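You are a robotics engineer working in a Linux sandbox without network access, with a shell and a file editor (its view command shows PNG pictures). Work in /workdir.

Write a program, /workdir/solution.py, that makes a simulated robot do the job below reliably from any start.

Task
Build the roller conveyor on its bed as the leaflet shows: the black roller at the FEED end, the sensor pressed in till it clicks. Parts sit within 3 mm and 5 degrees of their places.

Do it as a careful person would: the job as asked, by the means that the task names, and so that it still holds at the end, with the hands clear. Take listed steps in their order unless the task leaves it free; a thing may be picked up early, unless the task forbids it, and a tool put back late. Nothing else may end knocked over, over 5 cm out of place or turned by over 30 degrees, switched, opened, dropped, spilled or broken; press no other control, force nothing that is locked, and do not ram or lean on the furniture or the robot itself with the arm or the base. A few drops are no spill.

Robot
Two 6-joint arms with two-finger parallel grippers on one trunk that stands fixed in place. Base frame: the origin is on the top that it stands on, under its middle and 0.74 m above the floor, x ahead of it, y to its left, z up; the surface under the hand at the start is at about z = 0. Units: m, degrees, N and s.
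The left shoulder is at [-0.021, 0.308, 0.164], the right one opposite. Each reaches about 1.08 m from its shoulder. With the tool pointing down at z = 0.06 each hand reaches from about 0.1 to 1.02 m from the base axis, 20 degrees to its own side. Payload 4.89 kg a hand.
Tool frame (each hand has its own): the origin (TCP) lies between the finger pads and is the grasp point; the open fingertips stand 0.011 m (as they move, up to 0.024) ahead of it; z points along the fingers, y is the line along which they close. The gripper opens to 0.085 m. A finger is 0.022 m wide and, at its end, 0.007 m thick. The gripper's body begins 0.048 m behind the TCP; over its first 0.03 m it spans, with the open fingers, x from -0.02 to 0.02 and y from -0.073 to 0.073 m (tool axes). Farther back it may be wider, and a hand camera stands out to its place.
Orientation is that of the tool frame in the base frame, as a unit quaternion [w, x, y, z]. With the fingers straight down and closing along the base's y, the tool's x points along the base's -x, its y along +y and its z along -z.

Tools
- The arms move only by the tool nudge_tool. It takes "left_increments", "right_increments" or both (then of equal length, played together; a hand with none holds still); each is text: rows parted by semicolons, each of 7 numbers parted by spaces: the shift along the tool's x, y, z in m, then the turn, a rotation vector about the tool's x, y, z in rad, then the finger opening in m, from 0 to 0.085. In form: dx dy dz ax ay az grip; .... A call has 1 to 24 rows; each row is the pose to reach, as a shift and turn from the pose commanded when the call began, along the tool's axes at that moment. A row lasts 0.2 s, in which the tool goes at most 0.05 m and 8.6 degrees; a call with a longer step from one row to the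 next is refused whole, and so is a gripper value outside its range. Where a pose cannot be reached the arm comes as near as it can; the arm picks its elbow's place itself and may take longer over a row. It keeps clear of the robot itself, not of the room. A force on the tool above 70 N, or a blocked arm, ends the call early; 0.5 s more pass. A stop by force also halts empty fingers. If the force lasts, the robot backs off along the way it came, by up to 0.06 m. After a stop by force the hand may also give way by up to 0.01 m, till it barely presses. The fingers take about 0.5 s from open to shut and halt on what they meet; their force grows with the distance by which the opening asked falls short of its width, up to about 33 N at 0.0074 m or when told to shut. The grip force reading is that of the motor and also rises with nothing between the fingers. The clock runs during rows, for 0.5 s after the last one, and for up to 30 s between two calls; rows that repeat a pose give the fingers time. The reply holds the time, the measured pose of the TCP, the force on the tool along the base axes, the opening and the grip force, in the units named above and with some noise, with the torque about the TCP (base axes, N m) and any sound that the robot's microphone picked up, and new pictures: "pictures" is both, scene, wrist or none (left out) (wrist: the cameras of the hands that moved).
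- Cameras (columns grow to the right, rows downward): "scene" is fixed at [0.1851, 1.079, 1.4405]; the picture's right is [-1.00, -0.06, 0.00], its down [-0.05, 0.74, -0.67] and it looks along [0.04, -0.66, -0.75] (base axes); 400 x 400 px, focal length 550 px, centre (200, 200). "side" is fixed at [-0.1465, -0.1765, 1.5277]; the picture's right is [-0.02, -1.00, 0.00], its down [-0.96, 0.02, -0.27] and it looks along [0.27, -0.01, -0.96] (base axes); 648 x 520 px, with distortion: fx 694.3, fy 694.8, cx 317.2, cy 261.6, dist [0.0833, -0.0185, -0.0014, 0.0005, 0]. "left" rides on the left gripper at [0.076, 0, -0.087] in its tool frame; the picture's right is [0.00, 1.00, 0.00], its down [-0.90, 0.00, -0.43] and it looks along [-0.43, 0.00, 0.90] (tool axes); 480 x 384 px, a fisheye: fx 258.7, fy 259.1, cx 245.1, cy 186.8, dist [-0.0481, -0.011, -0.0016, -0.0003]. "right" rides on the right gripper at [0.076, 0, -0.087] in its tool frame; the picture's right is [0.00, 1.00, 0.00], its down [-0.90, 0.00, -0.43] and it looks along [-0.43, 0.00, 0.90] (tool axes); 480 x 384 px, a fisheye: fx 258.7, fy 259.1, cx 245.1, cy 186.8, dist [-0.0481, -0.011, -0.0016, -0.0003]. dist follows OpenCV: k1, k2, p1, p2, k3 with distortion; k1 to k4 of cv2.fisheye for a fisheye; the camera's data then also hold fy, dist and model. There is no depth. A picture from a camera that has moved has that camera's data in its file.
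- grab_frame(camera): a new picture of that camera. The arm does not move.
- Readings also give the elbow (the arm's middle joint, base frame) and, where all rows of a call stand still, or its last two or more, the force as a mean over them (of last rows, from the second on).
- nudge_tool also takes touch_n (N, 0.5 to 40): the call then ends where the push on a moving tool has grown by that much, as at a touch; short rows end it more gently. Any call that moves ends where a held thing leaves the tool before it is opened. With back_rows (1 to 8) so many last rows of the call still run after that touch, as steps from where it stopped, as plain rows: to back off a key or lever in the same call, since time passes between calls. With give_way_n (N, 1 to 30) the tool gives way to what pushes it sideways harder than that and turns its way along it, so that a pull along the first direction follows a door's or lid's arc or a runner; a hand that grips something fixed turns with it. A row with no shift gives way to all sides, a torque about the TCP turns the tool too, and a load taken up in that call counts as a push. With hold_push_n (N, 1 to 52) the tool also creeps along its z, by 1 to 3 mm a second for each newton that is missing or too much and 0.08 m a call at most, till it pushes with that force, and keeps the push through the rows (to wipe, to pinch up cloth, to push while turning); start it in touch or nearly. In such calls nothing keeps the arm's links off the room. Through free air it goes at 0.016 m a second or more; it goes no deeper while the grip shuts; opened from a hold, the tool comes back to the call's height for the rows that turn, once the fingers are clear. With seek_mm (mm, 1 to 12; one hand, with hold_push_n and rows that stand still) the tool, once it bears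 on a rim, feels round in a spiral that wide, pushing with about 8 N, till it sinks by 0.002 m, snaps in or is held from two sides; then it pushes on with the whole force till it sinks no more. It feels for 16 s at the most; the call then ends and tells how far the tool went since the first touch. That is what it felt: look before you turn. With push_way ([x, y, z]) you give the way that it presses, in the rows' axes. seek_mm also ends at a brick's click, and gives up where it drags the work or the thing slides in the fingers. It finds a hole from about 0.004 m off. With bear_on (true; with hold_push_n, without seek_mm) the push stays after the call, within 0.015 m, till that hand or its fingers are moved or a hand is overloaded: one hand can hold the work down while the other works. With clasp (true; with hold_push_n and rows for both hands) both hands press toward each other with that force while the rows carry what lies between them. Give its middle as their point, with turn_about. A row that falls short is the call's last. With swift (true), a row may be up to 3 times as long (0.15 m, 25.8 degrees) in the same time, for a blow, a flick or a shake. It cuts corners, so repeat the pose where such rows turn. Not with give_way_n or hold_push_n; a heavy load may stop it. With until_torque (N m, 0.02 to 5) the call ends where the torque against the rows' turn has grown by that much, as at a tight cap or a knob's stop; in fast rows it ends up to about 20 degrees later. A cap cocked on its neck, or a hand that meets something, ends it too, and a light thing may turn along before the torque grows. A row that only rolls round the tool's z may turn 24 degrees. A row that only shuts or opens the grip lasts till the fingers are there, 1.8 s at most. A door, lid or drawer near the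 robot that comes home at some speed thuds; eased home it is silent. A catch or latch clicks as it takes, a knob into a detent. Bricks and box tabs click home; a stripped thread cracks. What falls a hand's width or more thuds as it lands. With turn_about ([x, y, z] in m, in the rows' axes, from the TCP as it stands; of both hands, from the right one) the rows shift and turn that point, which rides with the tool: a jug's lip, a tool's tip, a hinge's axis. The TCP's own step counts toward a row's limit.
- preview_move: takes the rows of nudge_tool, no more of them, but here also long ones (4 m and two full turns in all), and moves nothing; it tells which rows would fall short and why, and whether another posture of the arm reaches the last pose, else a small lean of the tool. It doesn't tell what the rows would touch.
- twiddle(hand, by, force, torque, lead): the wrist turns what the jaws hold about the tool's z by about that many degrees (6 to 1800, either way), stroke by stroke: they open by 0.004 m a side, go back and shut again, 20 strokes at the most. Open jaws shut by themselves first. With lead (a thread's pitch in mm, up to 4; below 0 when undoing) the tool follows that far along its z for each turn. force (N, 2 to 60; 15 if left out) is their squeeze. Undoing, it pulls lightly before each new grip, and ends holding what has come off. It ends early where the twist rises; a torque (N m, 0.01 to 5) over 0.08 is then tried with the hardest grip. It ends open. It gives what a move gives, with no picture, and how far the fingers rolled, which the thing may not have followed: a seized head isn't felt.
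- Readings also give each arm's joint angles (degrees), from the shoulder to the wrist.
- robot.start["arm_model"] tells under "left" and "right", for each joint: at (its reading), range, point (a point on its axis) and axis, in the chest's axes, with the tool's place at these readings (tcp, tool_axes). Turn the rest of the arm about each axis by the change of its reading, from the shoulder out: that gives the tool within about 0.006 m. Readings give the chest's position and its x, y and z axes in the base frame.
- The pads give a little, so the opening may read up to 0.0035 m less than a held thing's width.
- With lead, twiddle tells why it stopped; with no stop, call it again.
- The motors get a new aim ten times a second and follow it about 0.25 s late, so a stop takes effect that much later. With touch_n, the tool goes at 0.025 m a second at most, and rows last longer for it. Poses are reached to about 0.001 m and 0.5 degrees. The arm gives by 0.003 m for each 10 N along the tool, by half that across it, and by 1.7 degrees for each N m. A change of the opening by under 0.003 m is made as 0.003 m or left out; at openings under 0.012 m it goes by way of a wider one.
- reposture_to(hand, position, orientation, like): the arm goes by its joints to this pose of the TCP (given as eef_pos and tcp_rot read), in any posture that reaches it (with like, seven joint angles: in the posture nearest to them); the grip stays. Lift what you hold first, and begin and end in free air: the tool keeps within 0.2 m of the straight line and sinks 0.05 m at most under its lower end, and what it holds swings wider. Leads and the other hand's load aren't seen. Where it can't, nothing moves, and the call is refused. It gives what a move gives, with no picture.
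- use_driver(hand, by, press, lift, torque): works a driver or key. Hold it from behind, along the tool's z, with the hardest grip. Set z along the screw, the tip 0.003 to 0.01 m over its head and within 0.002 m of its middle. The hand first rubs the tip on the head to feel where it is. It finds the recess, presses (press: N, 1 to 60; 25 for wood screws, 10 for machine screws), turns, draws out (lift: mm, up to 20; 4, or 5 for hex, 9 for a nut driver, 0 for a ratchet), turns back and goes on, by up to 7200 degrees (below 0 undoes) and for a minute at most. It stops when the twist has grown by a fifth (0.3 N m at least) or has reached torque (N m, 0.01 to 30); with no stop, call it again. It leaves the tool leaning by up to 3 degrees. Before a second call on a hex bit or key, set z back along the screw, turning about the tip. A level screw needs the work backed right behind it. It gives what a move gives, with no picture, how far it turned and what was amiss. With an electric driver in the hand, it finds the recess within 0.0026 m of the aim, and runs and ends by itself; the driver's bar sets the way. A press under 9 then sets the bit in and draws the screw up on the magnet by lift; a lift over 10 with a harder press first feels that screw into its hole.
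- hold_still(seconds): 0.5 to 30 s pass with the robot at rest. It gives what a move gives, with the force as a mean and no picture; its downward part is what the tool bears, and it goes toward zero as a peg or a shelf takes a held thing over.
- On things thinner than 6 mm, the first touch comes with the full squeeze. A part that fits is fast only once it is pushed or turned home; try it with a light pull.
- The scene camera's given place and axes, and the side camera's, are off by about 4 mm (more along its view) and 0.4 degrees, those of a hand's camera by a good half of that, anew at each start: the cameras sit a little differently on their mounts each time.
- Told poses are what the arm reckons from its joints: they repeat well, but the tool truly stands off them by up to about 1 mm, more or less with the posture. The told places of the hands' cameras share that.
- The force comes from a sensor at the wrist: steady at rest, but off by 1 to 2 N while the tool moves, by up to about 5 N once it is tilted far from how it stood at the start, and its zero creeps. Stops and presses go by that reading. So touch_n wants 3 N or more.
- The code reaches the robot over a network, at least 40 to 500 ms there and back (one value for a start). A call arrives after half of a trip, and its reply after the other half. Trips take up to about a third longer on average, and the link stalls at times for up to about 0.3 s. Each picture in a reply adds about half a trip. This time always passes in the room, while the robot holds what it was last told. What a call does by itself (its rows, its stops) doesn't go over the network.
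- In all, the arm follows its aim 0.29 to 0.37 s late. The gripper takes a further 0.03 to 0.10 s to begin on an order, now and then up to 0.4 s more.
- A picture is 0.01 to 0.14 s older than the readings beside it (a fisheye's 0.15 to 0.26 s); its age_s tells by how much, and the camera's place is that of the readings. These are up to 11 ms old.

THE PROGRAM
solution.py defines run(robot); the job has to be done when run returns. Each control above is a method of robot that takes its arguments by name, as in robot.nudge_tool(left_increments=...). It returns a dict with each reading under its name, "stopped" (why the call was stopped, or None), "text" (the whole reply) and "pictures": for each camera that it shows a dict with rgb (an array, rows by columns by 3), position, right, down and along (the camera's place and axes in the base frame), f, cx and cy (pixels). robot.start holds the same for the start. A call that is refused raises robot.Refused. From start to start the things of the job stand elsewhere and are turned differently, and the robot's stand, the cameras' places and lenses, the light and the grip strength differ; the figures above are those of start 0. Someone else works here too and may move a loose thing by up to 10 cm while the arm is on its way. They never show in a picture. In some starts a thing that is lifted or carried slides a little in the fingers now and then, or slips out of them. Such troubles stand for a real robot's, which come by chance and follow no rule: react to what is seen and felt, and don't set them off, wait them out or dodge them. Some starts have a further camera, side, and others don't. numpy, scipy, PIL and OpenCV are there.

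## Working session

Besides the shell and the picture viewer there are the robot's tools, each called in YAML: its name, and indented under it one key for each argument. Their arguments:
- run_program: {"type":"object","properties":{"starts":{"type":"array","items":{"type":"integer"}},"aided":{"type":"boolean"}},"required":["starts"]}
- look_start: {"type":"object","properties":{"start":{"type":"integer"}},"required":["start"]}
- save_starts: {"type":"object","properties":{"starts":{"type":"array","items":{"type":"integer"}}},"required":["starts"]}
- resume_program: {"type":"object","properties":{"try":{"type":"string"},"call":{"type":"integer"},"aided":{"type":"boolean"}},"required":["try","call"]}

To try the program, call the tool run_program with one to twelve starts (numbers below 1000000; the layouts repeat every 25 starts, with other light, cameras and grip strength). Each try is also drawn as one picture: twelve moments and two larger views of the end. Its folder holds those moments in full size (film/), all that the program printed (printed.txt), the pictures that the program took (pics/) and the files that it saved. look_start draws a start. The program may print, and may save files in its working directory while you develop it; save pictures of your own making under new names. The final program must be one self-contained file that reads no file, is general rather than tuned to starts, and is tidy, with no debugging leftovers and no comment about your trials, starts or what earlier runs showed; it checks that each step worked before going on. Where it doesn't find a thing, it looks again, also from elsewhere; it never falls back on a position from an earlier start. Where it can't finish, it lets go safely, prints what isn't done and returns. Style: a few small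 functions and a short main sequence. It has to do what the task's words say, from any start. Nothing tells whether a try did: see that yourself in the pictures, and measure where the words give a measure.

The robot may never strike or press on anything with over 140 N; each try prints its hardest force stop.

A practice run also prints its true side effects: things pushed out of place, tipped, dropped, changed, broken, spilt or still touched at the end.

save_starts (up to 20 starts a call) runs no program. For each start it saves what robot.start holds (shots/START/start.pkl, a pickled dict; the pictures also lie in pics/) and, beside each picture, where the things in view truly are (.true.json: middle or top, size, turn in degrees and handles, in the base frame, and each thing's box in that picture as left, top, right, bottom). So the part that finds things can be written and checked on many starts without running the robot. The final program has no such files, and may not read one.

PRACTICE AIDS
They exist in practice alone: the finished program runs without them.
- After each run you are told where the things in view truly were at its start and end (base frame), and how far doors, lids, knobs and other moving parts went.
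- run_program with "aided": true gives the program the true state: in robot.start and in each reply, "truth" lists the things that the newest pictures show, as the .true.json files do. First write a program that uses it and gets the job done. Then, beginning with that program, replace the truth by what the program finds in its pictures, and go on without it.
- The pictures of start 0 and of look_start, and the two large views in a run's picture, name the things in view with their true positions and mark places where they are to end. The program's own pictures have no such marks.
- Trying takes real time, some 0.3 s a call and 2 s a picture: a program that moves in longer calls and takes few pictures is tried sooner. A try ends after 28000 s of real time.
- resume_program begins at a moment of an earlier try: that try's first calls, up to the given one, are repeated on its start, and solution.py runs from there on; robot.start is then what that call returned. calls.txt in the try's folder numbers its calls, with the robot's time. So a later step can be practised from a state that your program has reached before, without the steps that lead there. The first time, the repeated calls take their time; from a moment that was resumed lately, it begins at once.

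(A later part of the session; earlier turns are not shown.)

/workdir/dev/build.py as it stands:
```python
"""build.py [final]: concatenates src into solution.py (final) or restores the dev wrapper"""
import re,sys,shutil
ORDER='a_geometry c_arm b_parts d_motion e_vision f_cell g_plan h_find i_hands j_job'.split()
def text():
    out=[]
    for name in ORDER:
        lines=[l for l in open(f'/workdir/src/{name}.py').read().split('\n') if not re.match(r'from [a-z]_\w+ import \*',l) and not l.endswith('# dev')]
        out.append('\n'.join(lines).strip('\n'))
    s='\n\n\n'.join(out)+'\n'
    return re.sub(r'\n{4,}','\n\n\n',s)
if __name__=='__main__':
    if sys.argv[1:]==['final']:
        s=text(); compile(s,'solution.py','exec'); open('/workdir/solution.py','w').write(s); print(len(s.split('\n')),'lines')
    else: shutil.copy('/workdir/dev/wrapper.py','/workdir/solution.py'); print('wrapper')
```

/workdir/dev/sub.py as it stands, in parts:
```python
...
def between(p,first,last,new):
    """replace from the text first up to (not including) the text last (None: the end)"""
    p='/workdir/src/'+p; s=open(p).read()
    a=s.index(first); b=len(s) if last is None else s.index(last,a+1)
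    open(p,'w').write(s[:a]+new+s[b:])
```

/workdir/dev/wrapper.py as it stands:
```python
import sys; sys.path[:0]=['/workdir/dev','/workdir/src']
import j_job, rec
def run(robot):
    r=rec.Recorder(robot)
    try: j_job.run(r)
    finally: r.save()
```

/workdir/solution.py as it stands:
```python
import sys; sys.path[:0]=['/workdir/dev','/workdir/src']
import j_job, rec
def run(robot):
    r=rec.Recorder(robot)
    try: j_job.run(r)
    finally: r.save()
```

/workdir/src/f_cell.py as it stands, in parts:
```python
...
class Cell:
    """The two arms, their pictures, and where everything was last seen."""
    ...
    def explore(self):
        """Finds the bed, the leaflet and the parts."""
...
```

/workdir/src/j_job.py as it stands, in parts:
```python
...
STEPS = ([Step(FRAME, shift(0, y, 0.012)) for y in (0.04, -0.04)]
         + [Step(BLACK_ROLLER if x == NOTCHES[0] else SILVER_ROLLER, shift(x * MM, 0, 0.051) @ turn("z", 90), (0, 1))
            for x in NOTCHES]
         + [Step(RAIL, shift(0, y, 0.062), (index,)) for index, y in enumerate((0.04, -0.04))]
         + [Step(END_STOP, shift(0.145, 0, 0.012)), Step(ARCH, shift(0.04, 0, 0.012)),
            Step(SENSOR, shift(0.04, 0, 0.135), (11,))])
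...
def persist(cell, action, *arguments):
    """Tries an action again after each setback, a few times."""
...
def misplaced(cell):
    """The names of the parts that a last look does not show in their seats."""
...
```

```bash
cd /workdir && cat src/f_cell.py src/g_plan.py src/h_find.py
```

```text
from e_vision import *


# ---------------------------------------------------------------- the workplace

KIT = {FRAME: 2, RAIL: 2, END_STOP: 1, ARCH: 1, BLACK_ROLLER: 1, SENSOR: 1, SILVER_ROLLER: 5}
TABLE = blocks((-1000, 1500, -1500, 1500, -100, 0))
WALLS = blocks((410, 900, -1500, 1500, 0, 2000), (-1000, 900, -1200, -735, 0, 2000))
UNSEEN_ROOM = blocks((-500, 900, -1000, 1200, -50, 50), (560, 700, -600, 400, 0, 220),
                     (680, 900, -1000, 1200, 0, 1500), (-500, 900, -900, -640, 0, 1500))
TENT = blocks((-210, 210, 0, 300, -40, 0)).at(SHEET) + blocks((-210, 210, 120, 195, 0, 230))
PARK_HEADINGS = (0.3, 1.2, -0.5, 2.0)
STATIONS = (0.45, 0.38), (0.52, 0.33), (0.42, 0.42)


class Cell:
    """The two arms, their pictures, and where everything was last seen."""

    def __init__(self, robot):
        self.robot = robot
        self.arms = left, right = Arm(robot, "left"), Arm(robot, "right")
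        left.other, right.other = right, left
        self.views, self.loose, self.placed = [], [], []
        self.bed = self.leaflet = None
        self.bare_spots, self.fallen, self.tried = [], set(), []

    def things(self, but=None):
        """The solids of everything on the table."""
        return TENT.at(self.leaflet.pose).grown(0.01) + joined(
            thing.solids for thing in [self.bed, *self.loose, *self.placed] if thing is not but)

    def obstacles(self, but=None, floor=0.0):
        if self.leaflet is None:
            return UNSEEN_ROOM
        return TABLE.grown(floor) + WALLS.at(shift(*self.bed.pose[:2, 3])) + self.things(but)

    def go(self, arm, goal, then=()):
        """Travels to a pose, well above the parts' low wooden holders; tells whether there was a way."""
        held = arm.other.load.solids.at(arm.other.pose) if arm.other.load else Solids()
        return arm.travel(goal, self.obstacles(floor=HOLDER_HEIGHT) + held, then)

    def snap(self, arm):
        picture = self.robot.grab_frame(camera=arm.side)["pictures"][arm.side]
        self.views.append(View(picture, arm, (arm.body() + arm.other.body() + MAST).grown(0.001)))
        return self.views[-1]

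    def heard(self, *words):
        return any(word in sound for word in words for arm in self.arms for sound in arm.sounds)

    def park(self, arm, heading=PARK_HEADINGS[0]):
        goal = arm.tool(park_posture(arm, heading))
        if pose_error(arm.pose, goal)[0] > 0.01 and not self.go(arm, goal):
            raise Setback(f"the {arm.side} arm finds no way to its parking place")

    def survey(self, height, ahead):
        """Pictures of the whole table, from two stations for each arm."""
        inner, outer = sorted(self.arms, key=lambda arm: abs(arm.pose[1, 3]))
        views = []
        for arm, y in (outer, 0.48), (inner, 0.16), (inner, 0.48), (outer, 0.16):
            for reach in 0.21, -0.09:
                if self.go(arm, arm.aimed((ahead, y * arm.mirror, height), (ahead + reach, y * arm.mirror, 0))):
                    views.append(self.snap(arm))
        return views

    def calibrate(self, arm):
        """Measures how the camera really sits on its mount, and its white, from several rolls over the bed."""
        self.park(arm.other)
        posture = arm.solve(shift(*self.bed.pose[:2, 3], 0.19) @ turn("y", 180), strict=False)
        for roll in -2.3, -0.8, 0.8, 2.3:
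            if self.go(arm, arm.tool([*posture[:5], roll])):
                self.snap(arm)
        views = [view for view in self.views if view.arm is arm]
        bed = shift(*self.bed.pose[:2, 3]) @ turn("z", heading_of(self.bed.pose))
        state, support = fit_edges(
            BED, views, lambda state, view: inverse(view.tool @ arm.mount @ twist(state[6:])) @ bed @ twist(state[:6]),
            [0.01, 0.01, 1e-6, 1e-6, 1e-6, 0.05, 0.003, 0.003, 0.004, 0.005, 0.005, 0.005],
            reaches=(8, 6, 4, 3, 2, 1.5, 1.5, 1.5))
        if support < 0.5:
            raise Setback(f"the {arm.side} camera cannot be checked on the bed")
        arm.camera_error, self.bed.pose = twist(state[6:]), bed @ twist(state[:6])
        bare = apply(self.bed.pose, np.linspace((-0.06, 0, 0.012), (0.06, 0, 0.012), 30))
        arm.white = np.median([sample(view.image, view.pixels(bare)) for view in views[-3:]], axis=(0, 1))
        for view in views:
            view.evidence.clear()

    def explore(self):
        """Finds the bed, the leaflet and the parts."""
        for arm in self.arms:
            arm.glide(shift(z=max(0.36 - arm.pose[2, 3], 0.001)) @ arm.pose)
        for station in STATIONS:
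            self.survey(*station)
            beds = find(BED, 1, self.views, (0.05, 0.6, -0.6, 0.6))
            leaflets = find(LEAFLET, 1, self.views, (0.25, 0.8, -0.7, 0.7))
            if beds and leaflets:
                self.bed, self.leaflet = beds[0], leaflets[0]
                break
        else:
            raise Setback("the bed and the leaflet are not in sight")
        self.loose = find(ARCH, 1, self.views, self.table_area())
        for arm in sorted(self.arms, key=lambda arm: abs(arm.pose[1, 3])):
            self.calibrate(arm)
        self.loose = []
        for kind, count in KIT.items():
            self.loose += find(kind, count, self.views, self.table_area(), self.things() + self.bed.solids.grown(0.015))
        self.bare_spots = [part.middle for part in self.loose if part.kind in (SENSOR, RAIL)]

    def table_area(self):
        x, y = self.bed.pose[:2, 3]
        return x - 0.36, x + 0.42, y - 0.72, y + 0.72

    def look_at(self, point, count=2, distance=0.13, facing=None):
        """Close pictures of a point, from directions well apart."""
        views = []
        for arm in sorted(self.arms, key=lambda arm: abs(np.linalg.norm(arm.shoulder - point) - 0.42)):
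            aims = [shift(*point) @ turn("z", yaw) @ turn(axis, tilt) @ turn("y", 180) @ shift(-0.03, 0, -distance)
                    for yaw in range(0, 360, 45) for axis, tilt in
                    (("y", 0), ("y", -25), ("y", 20), ("x", 30), ("x", -30), ("y", -45))]
            aims = [(aim, arm.solve(aim)) for aim in aims if arm.solve(aim) is not None]
            if aims:
                self.park(arm.other)
                own, free = arm.gaps([posture for _, posture in aims], self.obstacles(), arm.opening,
                                     other=arm.other.body())
                blockers = arm.other.body() + arm.foot + MAST + self.things().grown(-0.004).above(point[2] + 0.03)
                aims = [(aim, posture) for (aim, posture), gap in zip(aims, np.minimum(own, free))
                        if gap > 0.02 and not blockers.hides((aim @ arm.mount)[:3, 3], point[None])[0]]
            for _ in range(5):
                if len(views) < count and aims:
                    def cost(entry):
                        eye = (entry[0] @ arm.mount)[:3, 3]
                        apart = min([np.linalg.norm(eye - view.pose[:3, 3]) for view in views] + [0.14])
                        if facing is not None:
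                            apart = 0.5 * unit(eye - point) @ facing
                        return lean(entry[0]) / 40 + np.abs(entry[1] - arm.posture).max() / 4 - apart / 0.04
                    aims.sort(key=cost)
                    if self.go(arm, aims.pop(0)[0]):
                        views.append(self.snap(arm))
            if len(views) == count:
                break
        return views


def park_posture(arm, heading):
    return np.array([heading * arm.mirror, -0.25, 1.6, 0, 0, 0])
from f_cell import *


# ---------------------------------------------------------------- choosing a grasp

STANDOFF = 0.045
HEADROOM = 0.012
AS_IT_IS = [np.eye(4)]


@dataclass
class Transfer:
    """How one arm takes a part from one place to another."""
    arm: Arm
    grasp: np.ndarray    # the tool in the part's axes
    twin: np.ndarray     # the part in its new place's axes
    width: float
    opening: float       # of the fingers, on the way in
    release: float       # and on the way out
    park: float          # the heading of the other arm meanwhile

    def resembles(self, other):
        distance, angle = pose_error(self.grasp, other.grasp)
        return self.arm is other.arm and distance < 0.012 and angle < 20 and pose_error(self.twin, other.twin)[1] < 50


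def rolled_up(part):
    """The turns about a roller's own axis at which it may be taken; for other parts, no turn."""
    if part.kind.solids is not ROLLER_SHAPE:
        return AS_IT_IS
    upright = np.degrees(np.arctan2(-part.pose[2, 1], part.pose[2, 2]))
    return [turn("x", upright + roll) for roll in (0, -15, 15, -30, 30, -45, 45)]


def strain(posture):
    """A cost for a far-turned wrist, and for an elbow that is stretched or folded."""
    return abs(posture[5]) / 8 + abs(posture[2] - 2) ** 2 / 2


def clearance(arm, tool, rise, obstacles, width):
    """The widest safe opening at a tool pose, the postures on the ways in and out, and a cost; or None."""
    tools = [tool, tool @ shift(z=-0.015), tool @ shift(z=-STANDOFF), shift(z=rise / 2) @ tool, shift(z=rise) @ tool]
    postures = [arm.solve(pose) for pose in tools]
    if any(posture is None for posture in postures):
        return None
    for spare, need in (0.022, 0.002), (0.012, 0.002), (0.007, 0.001), (0.0045, -0.0005):
        own, free = arm.gaps(postures, obstacles, width + spare)
        if own.min() < -0.01 or free.min() < -0.012:
            return None
        if own.min() > 0.006 and free[:3].min() > need:
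            return width + spare, postures, 0.4 * ramp(free[:3].min(), 0.003, 0)
    return None


def crowding(own):
    """A cost for coming so near the robot itself that it may refuse."""
    return 3 * ramp(own.min(), 0.028, 0.012)


def parking(arm, postures, opening):
    """A cost, and the heading at which the other arm stands clearest of some postures."""
    costs = {}
    for park in PARK_HEADINGS:
        own = arm.gaps(postures, Solids(), opening, other=arm.other.body(park_posture(arm.other, park)))[0]
        costs[park] = crowding(own) if own.min() > 0.006 else np.inf
        if costs[park] == 0:
            break
    return min(costs.values()), min(costs, key=costs.get)


def transfers(cell, part, place, twins, arms):
    """The workable ways to carry a part to a place, about the best first."""
    options = []
    for (cost, grasp, width), roll in itertools.product(part.kind.grasps, rolled_up(part)):
        start = part.pose @ roll @ grasp
        for arm in arms if lean(start) < 62 else ():
            first = arm.solve(start)
            for twin in twins if first is not None else ():
                end = place @ twin @ grasp
                last = arm.solve(end) if lean(end) < 92 else None
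                if last is not None:
                    effort = cost + lean(start) / 25 + lean(end) / 35 + strain(first) + strain(last)
                    options.append((effort, arm, grasp, roll, twin, width))
    around, rise, ready = cell.obstacles(but=part), part.kind.entry + HEADROOM, []
    at_start = around + part.solids + part.footing
    for cost, arm, grasp, roll, twin, width in sorted(options, key=lambda option: option[0]):
        while ready and ready[0][0] < cost:
            yield ready.pop(0)[1]
        start = clearance(arm, part.pose @ roll @ grasp, rise, at_start, width)
        end = start and clearance(arm, place @ twin @ grasp, rise, around + part.kind.solids.at(place @ twin), width)
        risk, park = parking(arm, start[1] + end[1], start[0]) if end else (np.inf, None)
        if risk < np.inf:
            transfer = Transfer(arm, roll @ grasp, twin @ inverse(roll), width, start[0], end[0], park)
            bisect.insort(ready, (cost + start[2] + end[2] + risk, transfer), key=lambda entry: entry[0])
    yield from (transfer for _, transfer in ready)


def unlike(transfers, known, count):
    """Up to so many transfers that resemble none of the known ones, to which they are added."""
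    for transfer in itertools.islice((new for new in transfers if not any(map(new.resembles, known))), count):
        known.append(transfer)
        yield transfer


def stopovers(cell, part, seat):
    """Transfers that put a part down on the bare table, so that it can go to its seat from there; and where."""
    kind, spins = part.kind, [turn("z", yaw) for yaw in range(0, 360, 30)]
    spots = sorted(cell.bare_spots, key=lambda spot: np.linalg.norm(spot - cell.bed.middle - [0.07, 0, 0]))
    for rest, spot in itertools.product([np.eye(4), kind.rests[-1][0]], spots):
        if cell.things(but=part).distance(spot) > kind.length / 2 + 0.03:
            stand = shift(*spot[:2], -Thing(kind, rest).lowest) @ rest
            twins = [inverse(rest) @ spin @ rest for spin in spins]
            for transfer in unlike(transfers(cell, part, stand, twins, cell.arms), cell.tried, 4):
                if any(transfers(cell, Thing(kind, stand @ transfer.twin), seat, kind.twins, cell.arms)):
                    yield transfer, stand @ transfer.twin


def meeting(cell, kind, give, take):
    """A pose in the air, low and if possible not over the bed, at which two hands can both hold a part; or None."""
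    options = []
    for yaw, roll in itertools.product(range(0, 360, 30), (-60, -40, -20, 20, 40, 60)):
        tilted = turn("z", yaw) @ turn("x", roll)
        if max(lean(tilted @ give.grasp), lean(tilted @ take.grasp)) < 75:
            for spot in itertools.product((0.2, 0.28, 0.36, 0.44), np.linspace(-0.3, 0.3, 7), (0.11, 0.17, 0.24)):
                pose = shift(*spot) @ tilted
                postures = [hold.arm.solve(pose @ hold.grasp @ shift(z=-back))
                            for hold in (give, take) for back in (0, STANDOFF)]
                if all(posture is not None for posture in postures):
                    over_bed = ramp(cell.bed.solids.distance(np.array(spot) * [1, 1, 0]), 0.12, 0)
                    options.append((sum(map(strain, postures)) / 2 + 12 * spot[2] + 2 * over_bed, pose, postures))
    obstacles = cell.obstacles(floor=HOLDER_HEIGHT)
    for _, pose, postures in sorted(options, key=lambda option: option[0]):
        gaps = (hold.arm.gaps(mine, obstacles, hold.opening, other=other.arm.solids(theirs, other.opening))
                for hold, mine, other, theirs in ((give, postures[:2], take, postures[2]),
                                                  (take, postures[2:], give, postures[0])))
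        if (obstacles + MAST).distance(apply(pose, kind.core)).min() > 0.035 and all(np.min(gap) > 0.02 for gap in gaps):
            return pose
    return None


def handovers(cell, part, seat):
    """For a long part that lies the wrong way up: one hand's grasp, the other's, and where they meet."""
    kind = part.kind
    for giver in sorted(cell.arms, key=lambda arm: abs(np.linalg.norm(arm.shoulder - part.middle) - 0.42)):
        takes = [take for twin in kind.twins
                 for take in unlike(transfers(cell, Thing(kind, seat @ twin), seat, [twin], [giver.other]), [], 12)]
        for give in unlike(transfers(cell, part, part.pose, AS_IT_IS, [giver]), cell.tried, 4):
            hand = (hand_solids(give.opening) + finger_solids(give.opening)).at(give.grasp)
            apart = [take for take in takes
                     if hand.distance(apply(take.grasp, hand_points(take.opening)[0])).min() > ARM_MARGIN + 0.028]
            for take in sorted(apart, key=lambda take: abs(take.grasp[0, 3]) / 0.04 + lean(take.grasp) / 20)[:3]:
                pose = meeting(cell, kind, give, take)
                if pose is not None:
                    yield give, take, pose
                    break
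from g_plan import *


# ---------------------------------------------------------------- finding a loose part

def around(point, reach):
    return point[0] - reach, point[0] + reach, point[1] - reach, point[1] + reach


def confirmed(thing, view, screens):
    """Whether a view shows the thing where it is thought to be."""
    support = refit(thing, [view], screens, spread=[1e-5] * 6, reaches=(2,)).support
    share = colour_share(thing, [view], screens)
    log(f"    confirm {thing.kind.name} support {support:.2f} share {share:.2f}")  # dev
    return support > (0.15 if thing.kind is SILVER_ROLLER else 0.35) and share > thing.kind.least_share


def best_lookalike(part, screens):
    """The part in that one of its similar poses which its pictures bear out best."""
    middle = shift(*part.kind.core.mean(0))
    fits = [refit(Thing(part.kind, part.pose @ middle @ twin @ inverse(middle)), part.views, screens,
                  spread=(0.005, 0.005, 0.003, 0.04, 0.04, 0.3), reaches=(10, 8, 6, 4, 3, 2, 1.5, 1.5))
            for twin in part.kind.lookalikes]
    log("    lookalikes", [round(float(fit.support), 2) for fit in [part, *fits]])  # dev
    return max([part, *fits], key=lambda fit: fit.support)


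def look_round(cell, guess, distance):
    """The parts of a guess's kind that new pictures from that distance show, the nearest to it first."""
    spot = guess.middle
    views = cell.look_at(spot, distance=distance)
    found = find(guess.kind, 2, views, around(spot, 0.2 + distance / 3), cell.things(but=guess),
                 guess.kind in cell.fallen) if views else []
    log("    look", guess.kind.name, np.round(spot, 3), round(distance, 2), len(views),  # dev
        [(np.round(part.middle, 4).tolist(), round(float(part.support), 2)) for part in found])  # dev
    return sorted(found, key=lambda part: np.linalg.norm(part.middle - spot))


def inspect(cell, guess):
    """Measures a part from close by, and follows it up if it has moved. None if it is gone."""
    for _ in range(3):
        found = look_round(cell, guess, 0.11 + guess.kind.length / 3)
        if found and np.linalg.norm(found[0].middle - guess.middle) < 0.045:
            cell.loose += found[1:]
            return best_lookalike(found[0], cell.things(but=guess))
        found = found or look_round(cell, guess, 0.3)
        if not found:
            return None
        guess.pose = found[0].pose
    return None


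def redness(pose, view):
    """How red the middle of the sensor's top face looks, or None where the view does not show it."""
    points = apply(pose, [(x, y, 0.015) for x in (-0.002, 0, 0.002) for y in (-0.002, 0, 0.002)])
    pixels = view.pixels(points)
    if unit(view.pose[:3, 3] - points[4]) @ pose[:3, 2] < 0.3 or sample(view.clear, pixels).min() < 1:
        return None
    return sample(view.shows("red"), pixels).mean()


def find_dot(cell, sensor):
    """Turns the sensor's pose so that its z axis points to the end with the red dot."""
    ends, reds = [sensor.pose, sensor.pose @ turn("x", 180)], []
    for end in ends:
        if end[2, 2] > -0.5 and all(redness(end, view) is None for view in sensor.views):
            sensor.views = sensor.views + cell.look_at(sensor.middle, 1, facing=unit(end[:3, 2] + 1.2 * UP))
        seen = [red for red in (redness(end, view) for view in sensor.views) if red is not None]
        reds.append(max(seen, default=0.2))
        log("    dot", seen)  # dev
        if reds[-1] > 0.4:
            break
    if max(reds) < 0.15 or min(reds) == max(reds) == 0.2:
        raise Setback("the sensor's red dot is not in sight")
    sensor.pose = ends[np.argmax(reds)]


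def search_spots(cell, start):
    """Spots all over the table, the nearest to a start first."""
    x0, x1, y0, y1 = cell.table_area()
    spots = itertools.product(np.linspace(x0 + 0.15, x1 - 0.17, 3), np.linspace(y0 + 0.17, y1 - 0.1, 6), [0])
    return sorted(spots, key=lambda spot: np.linalg.norm(spot - start))


def loose_parts(cell, kind):
    """The loose parts of a kind, each freshly measured; when none is known, the table is searched."""
    guesses = [part for part in cell.loose if part.kind is kind]
    spots = search_spots(cell, (guesses or [cell.bed])[0].middle)
    while guesses or spots and not any(part.kind is kind for part in cell.loose):
        if not guesses:
            guesses = look_round(cell, Thing(kind, shift(*spots.pop(0))), 0.27)
            cell.loose += guesses
            continue
        guess = guesses.pop(0)
        part = inspect(cell, guess)
        cell.loose.remove(guess)
        if part:
            cell.loose.insert(0, part)
            if kind is SENSOR:
                find_dot(cell, part)
            yield part
```

```bash
cd /workdir && cat src/i_hands.py src/j_job.py; cat dev/rec.py dev/brief.py dev/resume.py dev/sub.py
```

```text
from h_find import *


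# ---------------------------------------------------------------- picking and seating

SLIDE = 0.025
PADS = shift(z=0.012)
LEVEL = (0.0015, 0.0015, 1e-4, 5e-4, 5e-4, 0.005)


def fall_angle(tool):
    """Degrees, about the closing axis, from the fingers' direction to the way a load would slide."""
    return np.degrees(np.arctan2(-tool[2, 0], -tool[2, 2]))


def fit_load(load, view, fall, drop=0.0, pitch=0.0, reaches=(4, 3, 2, 1.5)):
    """The load, in the tool's axes, fitted to a view from the same hand after a slide between the pads."""
    axes = PADS @ turn("y", fall)
    rest = shift(z=drop) @ turn("y", pitch) @ inverse(axes) @ load.pose
    state, support = fit_edges(
        load.kind, [view], lambda state, view: inverse(view.pose) @ view.tool @ axes @ twist(state) @ rest,
        (0.0004, 0.0004, 0.001, 0.005, 0.01, 0.008), reaches=reaches)
    return Thing(load.kind, axes @ twist(state) @ rest, support, [view])


def measure_load(cell, arm):
    """Finds, in a new picture, where the load sits in the fingers; the less change that takes, the likelier."""
    view, load = cell.snap(arm), arm.load
    falls = [fall_angle(arm.pose)]
    falls += [fall for fall in (fall_angle(last.tool) for last in load.views) if abs(fall - falls[0]) > 20]

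    def merit(entry):
        fall, fit = entry
        slide = offset(PADS @ turn("y", fall), fit.pose @ inverse(load.pose) @ PADS @ turn("y", fall))
        return (fit.support - 0.06 * ramp(np.linalg.norm(slide[:3]), 0.0005, 0.003)
                - 0.1 * ramp(abs(slide[4]), 0.01, 0.05) - 0.1 * ramp(-slide[2], 0.001, 0.004))

    fits = [(fall, fit_load(load, view, fall, drop * MM, pitch, (5, 3, 2)))
            for fall in falls for drop in range(-3, 43, 3) for pitch in (0, -3, 3, -7, 7)]
    fits = [(fall, fit_load(fit, view, fall, reaches=(3, 2, 1.5))) for fall, fit in sorted(fits, key=merit)[-5:]]
    arm.load = max((falls[0], fit_load(load, view, falls[0])), *fits, key=merit)[1]
    log("    in hand", show(PADS, arm.load.pose @ inverse(load.pose) @ PADS),  # dev
        f"support {arm.load.support:.2f} best {max(fit.support for _, fit in fits):.2f}")  # dev
    return view


def grip(cell, part, transfer):
    """From just short of the part: checks that it is still there, and closes the fingers on it."""
    arm, view, screens = transfer.arm, cell.snap(transfer.arm), cell.things(but=part)
    seen = refit(part, [view, *part.views], screens, spread=(0.003, 0.003, 0.002, 0.03, 0.03, 0.04))
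    log("    hover", show(part.pose, seen.pose), f"support {seen.support:.2f}")  # dev
    if not confirmed(seen, view, screens):
        raise Setback(f"the {part.kind.name} is no longer where it was seen")
    part.pose = seen.pose
    grasp = part.pose @ transfer.grasp
    if not arm.glide(grasp @ shift(z=-0.03), touch_n=6):
        arm.glide(grasp, stride=0.005, touch_n=6)
    log("    down", show(grasp, arm.pose), arm.force)  # dev
    if offset(arm.pose, grasp)[2] < 0.004:
        arm.set_grip(0)
    log("    grip", arm.opening, show(grasp, arm.pose), arm.force)  # dev
    if not transfer.width - 0.004 < arm.opening < transfer.width + 0.002:
        let_go(arm, transfer.opening)
        raise Setback(f"the fingers did not get hold of the {part.kind.name}")
    miss = offset(arm.pose, grasp)
    arm.load, arm.held = Thing(part.kind, shift(miss[0], 0, miss[2]) @ inverse(transfer.grasp)), arm.opening
    arm.origin = part.pose


def approach(cell, part, transfer):
    """Brings the open hand to just short of its grasp; tells whether there was a way."""
    grasp = part.pose @ transfer.grasp
    transfer.arm.set_grip(transfer.opening)
    return cell.go(transfer.arm, grasp @ shift(z=-STANDOFF), then=[grasp])


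def fetch(cell, part, transfer):
    """Takes up a loose part and measures it in the fingers; tells whether there was a way to it."""
    arm = transfer.arm
    log(f"  {arm.side} lean {lean(part.pose @ transfer.grasp):.0f}", transfer.opening, transfer.release, transfer.park,  # dev
        np.round(transfer.grasp[:3, 3], 3))  # dev
    cell.park(arm.other, transfer.park)
    if not approach(cell, part, transfer):
        return False
    grip(cell, part, transfer)
    cell.loose.remove(part)
    for hand in cell.arms:
        hand.sounds.clear()
    arm.glide(shift(z=part.kind.entry + HEADROOM + 0.006) @ arm.pose, stride=0.008)
    measure_load(cell, arm)
    return True


def let_go(arm, opening):
    arm.load = None
    arm.set_grip(opening)
    arm.glide(arm.pose @ shift(z=-STANDOFF), stride=0.015)


def hand_over(cell, give, take, pose):
    """Carries the load to a pose in the air, where the other hand takes it."""
    giver, taker = give.arm, take.arm
    if not cell.go(giver, pose @ inverse(giver.load.pose)):
        raise Setback("there is no way to the handover")
    view = measure_load(cell, giver)
    part = Thing(giver.load.kind, giver.pose @ giver.load.pose, views=[view])
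    if not approach(cell, part, take):
        raise Setback("the other hand finds no way to the handover")
    grip(cell, part, take)
    taker.origin = None
    let_go(giver, give.opening)
    cell.park(giver, take.park)
    measure_load(cell, taker)


def lower(arm, goal):
    """Lowers the load into its seat, feeling round if it bears on a rim; tells whether it got there."""
    entry = arm.load.kind.entry
    arm.glide(shift(z=entry + HEADROOM + SLIDE) @ goal)
    if not arm.glide(shift(z=entry + 0.004) @ goal, stride=0.004, touch_n=6):
        arm.glide(shift(z=-0.003) @ goal, stride=0.002, touch_n=6)
    log("    lowered", np.round((arm.pose[:3, 3] - goal[:3, 3]) * 1000, 1), arm.force)  # dev
    if arm.pose[2, 3] > goal[2, 3] + 0.003:
        arm.press(10)
        log("    pressed", np.round((arm.pose[:3, 3] - goal[:3, 3]) * 1000, 1), arm.force)  # dev
    if goal[2, 3] + 0.65 * entry < arm.pose[2, 3] < goal[2, 3] + entry + 0.004:
        arm.press(10, seek_mm=4)
        log("    sought", np.round((arm.pose[:3, 3] - goal[:3, 3]) * 1000, 1), arm.force, pose_error(arm.pose, goal)[1])  # dev
    return arm.pose[2, 3] < goal[2, 3] + 0.65 * entry


def realign(cell, views, screens=Solids()):
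    """Corrects the pose of the bed, with all that stands on it, from some views."""
    things = [cell.bed, *cell.placed]
    screens = screens + joined(part.solids for part in cell.loose)
    seen = refit(Thing(Group(things), np.eye(4)), views, screens, LEVEL, reaches=(6, 4, 3, 2, 1.5))
    log("    bed", show(cell.bed.pose, seen.pose @ cell.bed.pose), f"{seen.support:.2f}")  # dev
    if seen.support > 0.55:
        for thing in things:
            thing.pose = seen.pose @ thing.pose


def seat_load(cell, step, arm, twin):
    """Carries the load to its seat and sets it in."""
    kind, rise = step.kind, step.kind.entry + HEADROOM + SLIDE
    for _ in range(4):
        goal = step.seat(cell) @ twin @ inverse(arm.load.pose)
        if not cell.go(arm, shift(z=rise) @ goal, then=[goal]):
            break
        realign(cell, [measure_load(cell, arm)], arm.load.solids.at(arm.pose))
        goal = step.seat(cell) @ twin @ inverse(arm.load.pose)
        if lower(arm, goal):
            return
        arm.glide(shift(z=goal[2, 3] + rise - arm.pose[2, 3]) @ arm.pose, stride=0.006)
    raise Setback(f"the {kind.name} does not go into its seat")


def put_down(cell, arm, pose):
    """Sets the load down at a pose, or else straight below the hand, and lets go of it."""
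    rise = shift(z=arm.load.kind.entry + HEADROOM + SLIDE)
    goal = arm.pose
    if pose is not None and cell.go(arm, rise @ pose @ inverse(arm.load.pose), then=[pose @ inverse(arm.load.pose)]):
        measure_load(cell, arm)
        goal = pose @ inverse(arm.load.pose)
        arm.glide(rise @ goal)
    else:
        cell.fallen.add(arm.load.kind)
    lowest = Thing(arm.load.kind, goal @ arm.load.pose).lowest
    arm.glide(shift(z=-lowest - 0.003) @ goal, stride=0.003, touch_n=4)
    cell.loose.insert(0, Thing(arm.load.kind, arm.pose @ arm.load.pose))
    let_go(arm, arm.held + 0.012)


def is_at(cell, part, views):
    """Whether the views show a part within tolerance of its pose."""
    seen = refit(part, views, cell.things(but=part), spread=(0.0015, 0.0015, 0.001, 0.01, 0.01, 0.01))
    error = np.linalg.norm(apply(seen.pose, part.kind.core) - apply(part.pose, part.kind.core), axis=1).max()
    log("    placed", part.kind.name, show(part.pose, seen.pose), f"{error * 1000:.1f} support {seen.support:.2f}")  # dev
    return seen.support > 0.5 and error < 0.0035


def check_seated(cell, step, arm, twin):
    """Looks at a part that was let go of; it counts as placed only if it is seen in its seat."""
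    part = Thing(step.kind, step.seat(cell) @ twin)
    for look in (lambda: [cell.snap(arm)]), (lambda: cell.look_at(part.middle, distance=0.18)):
        views = look()
        realign(cell, views, part.solids)
        part.pose = step.seat(cell) @ twin
        if is_at(cell, part, views):
            cell.placed.append(refit(part, views, cell.things(), np.divide(LEVEL, 3), reaches=(3, 2, 1.5)))
            return
    cell.loose.insert(0, part)
    raise Setback(f"the {step.kind.name} is not in its seat")


def press_home(cell, sensor):
    """Bears on the sensor's top with closed fingers, harder and harder, until it clicks."""
    top = shift(*apply(sensor.pose, (0, 0, 0.015)))
    tools = [(arm, top @ turn("z", heading_of(sensor.pose) + yaw) @ turn("y", 180) @ shift(z=-fingertip(0)))
             for arm in cell.arms for yaw in (0, 90, 180, 270)]
    tools = [(arm, tool) for arm, tool in tools if arm.solve(tool) is not None]
    for arm, tool in sorted(tools, key=lambda entry: strain(entry[0].solve(entry[1]))):
        cell.park(arm.other)
        if cell.go(arm, shift(z=0.03) @ tool, then=[tool]):
            arm.set_grip(0)
            arm.glide(shift(z=-0.004) @ tool, stride=0.003, touch_n=5)
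            for force in 15, 22, 29, 36, 43:
                if not cell.heard("snap", "click"):
                    arm.press(force)
            arm.glide(shift(z=STANDOFF) @ tool, stride=0.008)
            break
    if not cell.heard("snap", "click"):
        raise Setback("the sensor has not clicked")
from i_hands import *


# ---------------------------------------------------------------- the job

ATTEMPTS = 10


@dataclass
class Step:
    """A part and its seat: a place on the bed, or on the parts that some earlier steps set."""
    kind: Kind
    place: np.ndarray
    on: tuple = ()

    def seat(self, cell):
        drifts = [cell.placed[index].middle - Thing(STEPS[index].kind, cell.bed.pose @ STEPS[index].place).middle
                  for index in self.on]
        return shift(*np.mean(drifts or [np.zeros(3)], axis=0)) @ cell.bed.pose @ self.place


STEPS = ([Step(FRAME, shift(0, y, 0.012)) for y in (0.04, -0.04)]
         + [Step(BLACK_ROLLER if x == NOTCHES[0] else SILVER_ROLLER, shift(x * MM, 0, 0.051) @ turn("z", 90), (0, 1))
            for x in NOTCHES]
         + [Step(RAIL, shift(0, y, 0.062), (index,)) for index, y in enumerate((0.04, -0.04))]
         + [Step(END_STOP, shift(0.145, 0, 0.012)), Step(ARCH, shift(0.04, 0, 0.012)),
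            Step(SENSOR, shift(0.04, 0, 0.135), (11,))])


def deliver(cell, step, transfer):
    seat_load(cell, step, transfer.arm, transfer.twin)
    let_go(transfer.arm, transfer.release)
    check_seated(cell, step, transfer.arm, transfer.twin)


def has_landed(cell, step, part):
    """Whether a part lies in its seat already, as after a slip just above it."""
    for twin in step.kind.twins:
        seated = Thing(step.kind, step.seat(cell) @ twin)
        if seated.solids.distance(apply(part.pose, step.kind.core)).max() < 0.001:
            cell.loose.remove(part)
            cell.placed.append(seated)
            return True
    return False


def install(cell, step):
    """One attempt to bring a part to its seat: directly, or turned over by way of the other hand or the table."""
    for part in loose_parts(cell, step.kind):
        seat = step.seat(cell)
        if has_landed(cell, step, part):
            return None
        for transfer in unlike(transfers(cell, part, seat, step.kind.twins, cell.arms), cell.tried, 10):
            if fetch(cell, part, transfer):
                return deliver(cell, step, transfer)
        if step.kind in (FRAME, RAIL):
            for give, take, pose in handovers(cell, part, seat):
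                log("  handover", np.round(pose[:3, 3], 2), np.round(take.grasp[:3, 3], 3))  # dev
                if fetch(cell, part, give):
                    hand_over(cell, give, take, pose)
                    return deliver(cell, step, take)
        else:
            for transfer, pose in stopovers(cell, part, seat):
                log("  stopover", np.round(pose[:3, 3], 2), round(pose[2, 2], 1))  # dev
                if fetch(cell, part, transfer):
                    put_down(cell, transfer.arm, pose)
                    cell.tried.clear()
                    raise Setback(f"the {step.kind.name} had to be set down, to be taken anew")
    cell.tried.clear()
    raise Setback(f"no {step.kind.name} can be taken to its seat")


def recover(cell):
    """Empties the hands after a setback; a part that fell will be looked for under the hand."""
    for arm in cell.arms:
        try:
            if arm.load and not arm.lost_load:
                put_down(cell, arm, arm.origin)
        except Setback as setback:
            print(f"Setback: {setback}.")
        if arm.lost_load:
            kind, (x, y, _) = arm.load.kind, apply(arm.pose, arm.load.middle)
            cell.loose.insert(0, Thing(kind, shift(x, y, 0.02) @ shift(*-kind.core.mean(0))))
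            cell.fallen.add(kind)
            cell.tried.clear()
            let_go(arm, arm.held + 0.012)


def persist(cell, action, *arguments):
    """Tries an action again after each setback, a few times."""
    cell.tried.clear()
    for attempt in range(ATTEMPTS):
        try:
            return action(cell, *arguments)
        except Setback as setback:
            print(f"Setback: {setback}.")
            recover(cell)
            if attempt == ATTEMPTS - 1 or any(arm.load for arm in cell.arms):
                raise


def misplaced(cell):
    """The names of the parts that a last look does not show in their seats."""
    doubtful = list(cell.placed)
    for x in -0.08, 0.08, 0:
        if doubtful:
            views = cell.look_at(apply(cell.bed.pose, (x, 0, 0.05)), distance=0.22)
            realign(cell, views)
            doubtful = [part for part in doubtful if not is_at(cell, part, views)]
    return [part.kind.name for part in doubtful]


def run(robot):
    cell = Cell(robot)
    try:
        cell.explore()
        log([(t.kind.name, np.round(t.middle, 3).tolist(), round(float(t.support), 2)) for t in cell.loose])  # dev
        for step in STEPS:
            log(step.kind.name)  # dev
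            persist(cell, install, step)
        persist(cell, press_home, cell.placed[-1])
        wrong = misplaced(cell)
        print(f"Not seen in place: {', '.join(wrong)}." if wrong else "The conveyor is built and the sensor has clicked.")
    except (Setback, robot.Refused) as trouble:
        left = [step.kind.name for step in STEPS[len(cell.placed):]] + ["the sensor's click"]
        print(f"Stopped: {trouble}. Not done: {', '.join(left)}.")
    for arm in cell.arms:
        cell.park(arm)
import pickle,time,sys
def hook(calls_len,states):
    """record light cell state at each snap"""
    import f_cell
    orig=f_cell.Cell.snap
    def T(t): return t and (t.kind.name,t.pose.copy(),float(t.support))
    def snap(c,arm):
        v=orig(c,arm); v.k=calls_len()
        states[v.k]=dict(side=arm.side,caller=sys._getframe(1).f_code.co_name,arms={a.side:(a.pose.copy(),a.opening,T(a.load)) for a in c.arms},
                         loose=[T(t) for t in c.loose],placed=[T(t) for t in c.placed],bed=T(c.bed),leaflet=T(c.leaflet))
        states['cal']={a.side:(a.camera_error.copy(),a.white.copy()) for a in c.arms}
        return v
    f_cell.Cell.snap=snap
class Recorder:
    """Wraps the robot, keeps every call and reply for offline replay."""
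    def __init__(s,robot):
        s.robot=robot; s.start=robot.start; s.Refused=robot.Refused; s.calls=[]; s.states={}
        hook(lambda:len(s.calls),s.states)
    def __getattr__(s,name):
        f=getattr(s.robot,name)
        def call(**kw):
            try: r=f(**kw)
            except s.Refused as e:
                s.calls.append((name,kw,str(e))); raise
            s.calls.append((name,kw,r))
            if name=='grab_frame': print(f'      #{len(s.calls)}',end='')
            return r
        return call
    def save(s):
        pickle.dump((s.start,s.calls),open('rec.pkl','wb')); pickle.dump(s.states,open('states.pkl','wb'))
class Replay:
    class Refused(Exception): pass
    def __init__(s,path): s.start,s.calls=pickle.load(open(path,'rb')); s.k=0
    def __getattr__(s,name):
        def call(**kw):
            if s.k>=len(s.calls): raise SystemExit('replay over')
            n,k,r=s.calls[s.k]; s.k+=1
            if n!=name: raise SystemExit(f'replay diverged at {s.k}: {n} vs {name}')
            if isinstance(r,str): raise s.Refused(r)
            return r
        return call
"""brief.py RUN...: the notable lines of a run's print"""
import sys,re,glob
for run in sys.argv[1:]:
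  for d in sorted(glob.glob(f'/workdir/runs/{run}*')):
    print('==',d.split('/')[-1]); step=''; k=''
    for l in open(d+'/printed.txt'):
        ks=re.findall(r'#(\d+)',l); k=ks[-1] if ks else k
        l=re.sub(r' +#\d+','',l).rstrip(); t=l.strip()
        if re.fullmatch(r'(side frame|black roller|silver roller|guide rail|end stop|sensor arch|sensor)',t): step=t; continue
        nums=[float(x) for x in re.findall(r'-?\d+\.\d*',t)]
        keep=True
        if t.startswith('in hand'): keep=max(map(abs,nums[:6]))>1.5 or nums[6]<0.55
        elif t.startswith('hover'): keep=max(map(abs,nums[:6]))>2.5
        elif t.startswith('bed'): keep=max(map(abs,nums[:6]))>1.6 or nums[6]<0.6
        elif t.startswith('placed'): keep=nums[6]>2.6 or nums[7]<0.55
        elif t.startswith('lowered'): keep=abs(nums[2])>2.5
        elif t.startswith('confirm'): keep=nums[0]<0.5
        elif t.startswith('down'): keep=max(map(abs,nums[:3]))>1.5
        elif t.startswith('look '): keep='[]' in t
        elif t.startswith(('grip','lookalikes','dot','[(','left lean','right lean')): keep=False
        if keep: print(f'{k} [{step[:8]}]',t[:170])
"""cell_from(robot, run, k, call): the Cell as it was at snap k of a run, with the arms as the resumed robot has them"""
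from past import *
import rec
def cell_from(robot,run,k,call):
    P=Past(run); c,arm,v=P.at(k); r=rec.Recorder(robot); r.start=P.start
    c.robot=r
    for a in c.arms: a.robot=r
    last=[x[2] for x in P.calls[:call] if x[0]=='nudge_tool'][-1]
    for a in c.arms:
        a.read(last)
        g=[x[1][a.side+'_increments'] for x in P.calls[:call] if x[0]=='nudge_tool' and a.side+'_increments' in x[1]][-1]
        a.grip=float(g.split()[-1])
    return c,r
def sub(p,*pairs):
    p='/workdir/src/'+p; s=open(p).read()
    for a,b in pairs:
        assert s.count(a)==1,(p,a,s.count(a))
        s=s.replace(a,b)
    open(p,'w').write(s)
def between(p,first,last,new):
    """replace from the text first up to (not including) the text last (None: the end)"""
    p='/workdir/src/'+p; s=open(p).read()
    a=s.index(first); b=len(s) if last is None else s.index(last,a+1)
    open(p,'w').write(s[:a]+new+s[b:])
```

```bash
cd /workdir && cat > /tmp/e.py <<'EOF'
import sys; sys.path.insert(0,'/workdir/dev')
from sub import *
between('j_job.py','def run(robot):',None,'''def stand_clear(cell):
    """Puts down whatever is still held, and takes both hands away from the work."""
    for action, *arguments in (recover,), *((Cell.park, arm) for arm in cell.arms):
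        try:
            action(cell, *arguments)
        except (Setback, cell.robot.Refused) as trouble:
            print(f"While standing clear: {trouble}.")


def run(robot):
    cell = Cell(robot)
    try:
        cell.explore()
        log([(t.kind.name, np.round(t.middle, 3).tolist(), round(float(t.support), 2)) for t in cell.loose])  # dev
        for step in STEPS:
            log(step.kind.name)  # dev
            persist(cell, install, step)
        persist(cell, press_home, cell.placed[-1])
        wrong = misplaced(cell)
        print(f"Not seen in place: {', '.join(wrong)}." if wrong else "The conveyor is built and the sensor has clicked.")
    except (Setback, robot.Refused) as trouble:
        left = [step.kind.name for step in STEPS[len(cell.placed):]] + ["the sensor's click"]
        print(f"Stopped: {trouble}. Not done: {', '.join(left)}.")
    stand_clear(cell)
''')
EOF
python /tmp/e.py && python dev/build.py
```

```text
wrapper
```

run_program:
  starts: [28,46]

```text
start 28: the program ran to its end; ended at 1171 s after 595 calls; force stops 0; side effects: none; picture: runs/020_start28/film.png
truly, at the start (base frame, m): side frame middle [0.386, -0.353, 0.039], turned -113.0 degrees; guide rail middle [0.134, -0.069, 0.008], turned 62.0 degrees; side frame middle [0.436, -0.375, 0.039], turned -113.0 degrees; guide rail middle [0.228, -0.362, 0.008], turned -60.0 degrees; drive roller middle [0.23, 0.252, 0.018], turned -83.0 degrees; roller middle [0.235, 0.212, 0.018], turned -83.0 degrees; roller middle [0.24, 0.173, 0.018], turned -83.0 degrees; roller middle [0.273, 0.466, 0.012], turned -36.0 degrees; roller middle [0.22, 0.331, 0.018], turned -83.0 degrees; roller middle [0.225, 0.292, 0.018], turned -83.0 degrees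; sensor arch middle [0.478, 0.36, 0.013], turned -10.0 degrees; end stop middle [0.45, 0.044, 0.044], turned 11.0 degrees; counting sensor middle [0.435, 0.222, 0.012], turned 3.0 degrees; leaflet middle [0.627, 0.038, 0.133], turned -91.0 degrees; slotted block middle [0.45, 0.044, 0.009], turned 11.0 degrees; frame rack middle [0.411, -0.364, 0.009], turned -113.0 degrees
truly, at the end (base frame, m): side frame middle [0.27, -0.05, 0.043], turned -90.0 degrees; guide rail middle [0.35, -0.051, 0.07], turned 89.0 degrees; side frame middle [0.35, -0.05, 0.043], turned -90.0 degrees; guide rail middle [0.27, -0.05, 0.07], turned -90.0 degrees; drive roller middle [0.31, 0.05, 0.051], turned -90.0 degrees; roller middle [0.309, -0.11, 0.051], turned -90.0 degrees; roller middle [0.31, 0.01, 0.051], turned -90.0 degrees; roller middle [0.309, -0.15, 0.051], turned -90.0 degrees; roller middle [0.309, -0.03, 0.051], turned -90.0 degrees; roller middle [0.309, -0.07, 0.051], turned -90.0 degrees; sensor arch middle [0.478, 0.36, 0.013], turned -10.0 degrees; end stop middle [0.462, -0.023, 0.028], turned 15.0 degrees; counting sensor middle [0.435, 0.222, 0.012], turned 3.0 degrees; frame rack middle [0.411, -0.364, 0.009], turned -113.0 degrees; arch stand middle [0.384, 0.358, 0.009], turned -10.0 degrees
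into its seat.
      #504    in hand [-0.1, -0.1, 0.3, -0.0, -0.0, -0.0] support 0.88 best 0.91
      #513      #516    look end stop [ 0.458 -0.022  0.034] 0.13 2 [([0.4568, -0.019, 0.0421], 0.5)]
    lookalikes [0.5]
  right lean 3 0.034 0.034 0.3 [-0.    -0.     0.077]
      #520    hover [1.3, -2.2, -3.7, -1.0, 0.6, 3.7] support 0.49
    confirm end stop support 0.47 share 0.92
    down [-0.4, 0.4, 0.3, -0.3, 0.2, 0.1] [-0.5  0.5  1.1]
    grip 0.0 [-0.4, 0.3, -1.0, -0.2, 0.1, 0.1] [-0.9 -0.5  3. ]
Setback: the fingers did not get hold of the end stop.
      #528      #531    look end stop [ 0.459 -0.02   0.039] 0.13 2 [([0.4623, -0.0228, 0.0395], 0.43)]
    lookalikes [0.43]
  right lean 2 0.034 0.034 0.3 [-0.    -0.     0.077]
      #536    hover [-0.5, 0.6, -2.4, -0.3, -0.1, 1.3] support 0.36
    confirm end stop support 0.28 share 0.96
Setback: the end stop is no longer where it was seen.
      #539      #542    look end stop [ 0.462 -0.023  0.04 ] 0.13 2 [([0.4566, -0.0078, 0.0451], 0.47)]
    lookalikes [0.47]
  left lean 2 0.034 0.034 0.3 [-0.    -0.     0.077]
      #548    hover [-0.0, 0.4, 0.0, 0.3, -0.1, -0.5] support 0.44
    confirm end stop support 0.36 share 0.84
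    down [-0.0, -0.3, -0.0, -0.1, -0.0, 0.1] [0.4 0.4 0.9]
    grip 0.0 [-0.1, -0.3, 0.8, -0.1, -0.0, 0.1] [0.2 1.  1.2]
Setback: the fingers did not get hold of the end stop.
      #558      #561    look end stop [ 0.456 -0.008  0.045] 0.13 2 [([0.4553, -0.0161, 0.0435], 0.47)]
    lookalikes [0.47]
  left lean 29 0.034 0.034 -0.5 [0.    0.002 0.062]
      #567    hover [0.4, -0.8, -1.9, -0.3, 0.6, -1.7] support 0.40
    confirm end stop support 0.43 share 0.76
    down [0.0, -0.4, 0.1, -0.1, -0.2, -0.1] [ 0.  -0.9  0.4]
    grip 0.0121 [-0.1, -0.4, 0.1, -0.2, 0.3, -0.1] [ 0.3 -0.7  0.2]
      #572    in hand [7.6, 0.5, 13.1, 0.1, 0.3, 0.3] support 0.68 best 0.72
    route: goal blocked 0.0397 -0.0015
Setback: the end stop does not go into its seat.
      #575    in hand [-0.0, 0.0, -0.2, 0.0, 0.1, 0.0] support 0.70 best 0.77
      #584      #587    look end stop [ 0.456 -0.016  0.034] 0.13 2 [([0.4578, -0.0268, 0.0432], 0.4)]
    lookalikes [0.4]
  left lean 1 0.078 0.078 0.3 [-0.     0.     0.064]
      #593    hover [4.1, -3.0, -2.2, -1.4, -2.0, -3.1] support 0.39
    confirm end stop support 0.18 share 0.90
Setback: the end stop is no longer where it was seen.
Stopped: the end stop is no longer where it was seen. Not done: end stop, sensor arch, sensor, the sensor's click.

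start 46: the program ran to its end; ended at 1047 s after 514 calls; force stops 0; side effects: none; picture: runs/020_start46/film.png
truly, at the start (base frame, m): side frame middle [0.354, -0.267, 0.039], turned -90.0 degrees; guide rail middle [-0.018, -0.178, 0.008], turned -63.0 degrees; side frame middle [0.408, -0.267, 0.039], turned -90.0 degrees; guide rail middle [0.094, -0.213, 0.008], turned 81.0 degrees; drive roller middle [0.216, 0.357, 0.018], turned -92.0 degrees; roller middle [0.215, 0.317, 0.018], turned -92.0 degrees; roller middle [0.214, 0.277, 0.018], turned -92.0 degrees; roller middle [0.073, 0.558, 0.012], turned -133.0 degrees; roller middle [0.219, 0.437, 0.018], turned -92.0 degrees; roller middle [0.218, 0.397, 0.018], turned -92.0 degrees; sensor arch middle [0.427, 0.365, 0.058], turned -28.0 degrees; end stop middle [0.413, 0.119, 0.044], turned -10.0 degrees; counting sensor middle [0.409, 0.213, 0.012], turned 47.0 degrees; leaflet middle [0.559, 0.004, 0.133], turned -89.0 degrees; frame rack middle [0.381, -0.267, 0.009], turned -90.0 degrees; slotted block middle [0.413, 0.119, 0.009], turned -10.0 degrees
truly, at the end (base frame, m): side frame middle [0.22, 0.05, 0.043], turned -90.0 degrees; guide rail middle [0.3, 0.051, 0.07], turned -90.0 degrees; side frame middle [0.3, 0.05, 0.043], turned -90.0 degrees; guide rail middle [0.22, 0.051, 0.07], turned 90.0 degrees; drive roller middle [0.261, 0.151, 0.051], turned 90.0 degrees; roller middle [0.261, 0.031, 0.051], turned -90.0 degrees; roller middle [0.26, 0.111, 0.051], turned -90.0 degrees; roller middle [0.26, -0.049, 0.051], turned -90.0 degrees; roller middle [0.261, 0.071, 0.051], turned 90.0 degrees; roller middle [0.261, -0.009, 0.051], turned 90.0 degrees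; sensor arch middle [0.26, 0.01, 0.07], turned -90.0 degrees; end stop middle [0.26, -0.096, 0.048], turned -90.0 degrees; counting sensor middle [0.26, 0.01, 0.135], turned -90.0 degrees; arch stand middle [0.404, 0.414, 0.009], turned 21.0 degrees; frame rack middle [0.381, -0.267, 0.009], turned -90.0 degrees
irm sensor arch support 0.85 share 0.99
    down [-0.5, -0.2, 0.2, -0.2, 0.0, 0.2] [ 0.4 -1.7 -0.1]
    grip 0.032 [-0.5, 0.0, 0.0, 0.3, -0.1, 0.2] [ 0.1 -1.4  1. ]
      #457    in hand [-0.3, -0.0, 1.2, -0.0, 0.2, -0.2] support 0.93 best 0.93
      #460    in hand [-0.0, 0.1, -0.1, -0.0, 0.1, -0.0] support 0.82 best 0.88
    bed [-0.4, -1.0, -0.1, -0.0, -0.0, -0.0] 0.87
    lowered [ 0.3 -0.7 -1.2] [ 0.6 -2.6  0.9]
      #466    bed [-0.2, 0.4, -0.0, -0.0, -0.0, 0.1] 0.90
    placed sensor arch [0.2, -0.5, -0.4, -0.1, -0.0, -0.0] 0.8 support 0.90
sensor
      #469      #472    look sensor [0.409 0.212 0.013] 0.12 2 [([0.4088, 0.212, 0.0133], 0.82)]
    lookalikes [0.82, 0.46, 0.6]
      #475    dot [np.float32(0.7040909)]
  left lean 14 0.0285 0.046 0.3 [-0.023  0.     0.008]
      #481    hover [0.1, 0.4, -0.0, -0.1, 0.6, 0.7] support 0.81
    confirm sensor support 0.86 share 0.48
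    down [0.1, 0.8, -0.1, 0.2, -0.3, -0.0] [ 1.6 -2.5  0.4]
    grip 0.024 [0.0, 0.8, -0.3, 0.2, -0.3, -0.0] [ 1.3 -2.4  1. ]
      #486    in hand [-0.2, 0.1, 0.7, -0.0, -0.5, 0.0] support 0.65 best 0.74
      #489    in hand [-0.8, 0.1, -0.0, -0.1, -0.2, 0.0] support 1.00 best 1.00
    bed [1.8, -0.4, -0.0, -0.0, 0.0, 0.2] 0.76
    lowered [ 0.2  0.  -0.6] [ 0.5 -1.6  3.1]
      #495    bed [0.1, -0.9, -0.0, -0.0, 0.0, -0.1] 0.69
    placed sensor [0.1, -0.4, 0.3, 0.1, -0.1, -0.0] 0.6 support 0.99
    NOTE heard: snap
      #509      #512    bed [-1.5, 0.6, -0.2, 0.0, -0.0, 0.0] 0.87
    placed side frame [-0.9, 0.3, 0.1, 0.0, 0.1, 0.2] 1.2 support 0.84
    placed side frame [-0.3, 0.3, 0.3, -0.0, 0.1, -0.1] 0.7 support 0.90
    placed black roller [-0.8, -0.3, -0.3, -0.0, 0.1, 0.2] 0.9 support 0.91
    placed silver roller [1.1, 0.0, 0.3, 0.0, -0.1, -0.1] 1.2 support 0.69
    placed silver roller [-0.9, 0.1, 0.2, -0.0, 0.1, -0.1] 1.0 support 0.70
    placed silver roller [0.1, -0.1, 0.0, 0.0, -0.0, -0.0] 0.2 support 0.76
    placed silver roller [-0.3, 1.8, 0.3, -0.0, -0.0, 0.0] 1.9 support 0.88
    placed silver roller [-0.1, 0.1, 0.3, 0.0, -0.1, 0.1] 0.4 support 0.82
    placed guide rail [0.2, -0.4, -0.5, 0.1, 0.1, 0.1] 0.7 support 0.92
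    placed guide rail [0.4, 0.1, -0.6, 0.1, 0.1, -0.2] 1.1 support 0.93
    placed end stop [-0.4, -0.6, -1.1, 0.0, 0.3, -0.2] 1.3 support 0.96
    placed sensor arch [-0.9, -0.4, -0.6, -0.1, 0.4, -0.1] 1.2 support 0.83
    placed sensor [-0.8, -0.5, -0.9, 0.0, 0.2, 0.1] 1.4 support 0.96
The conveyor is built and the sensor has clicked.
```

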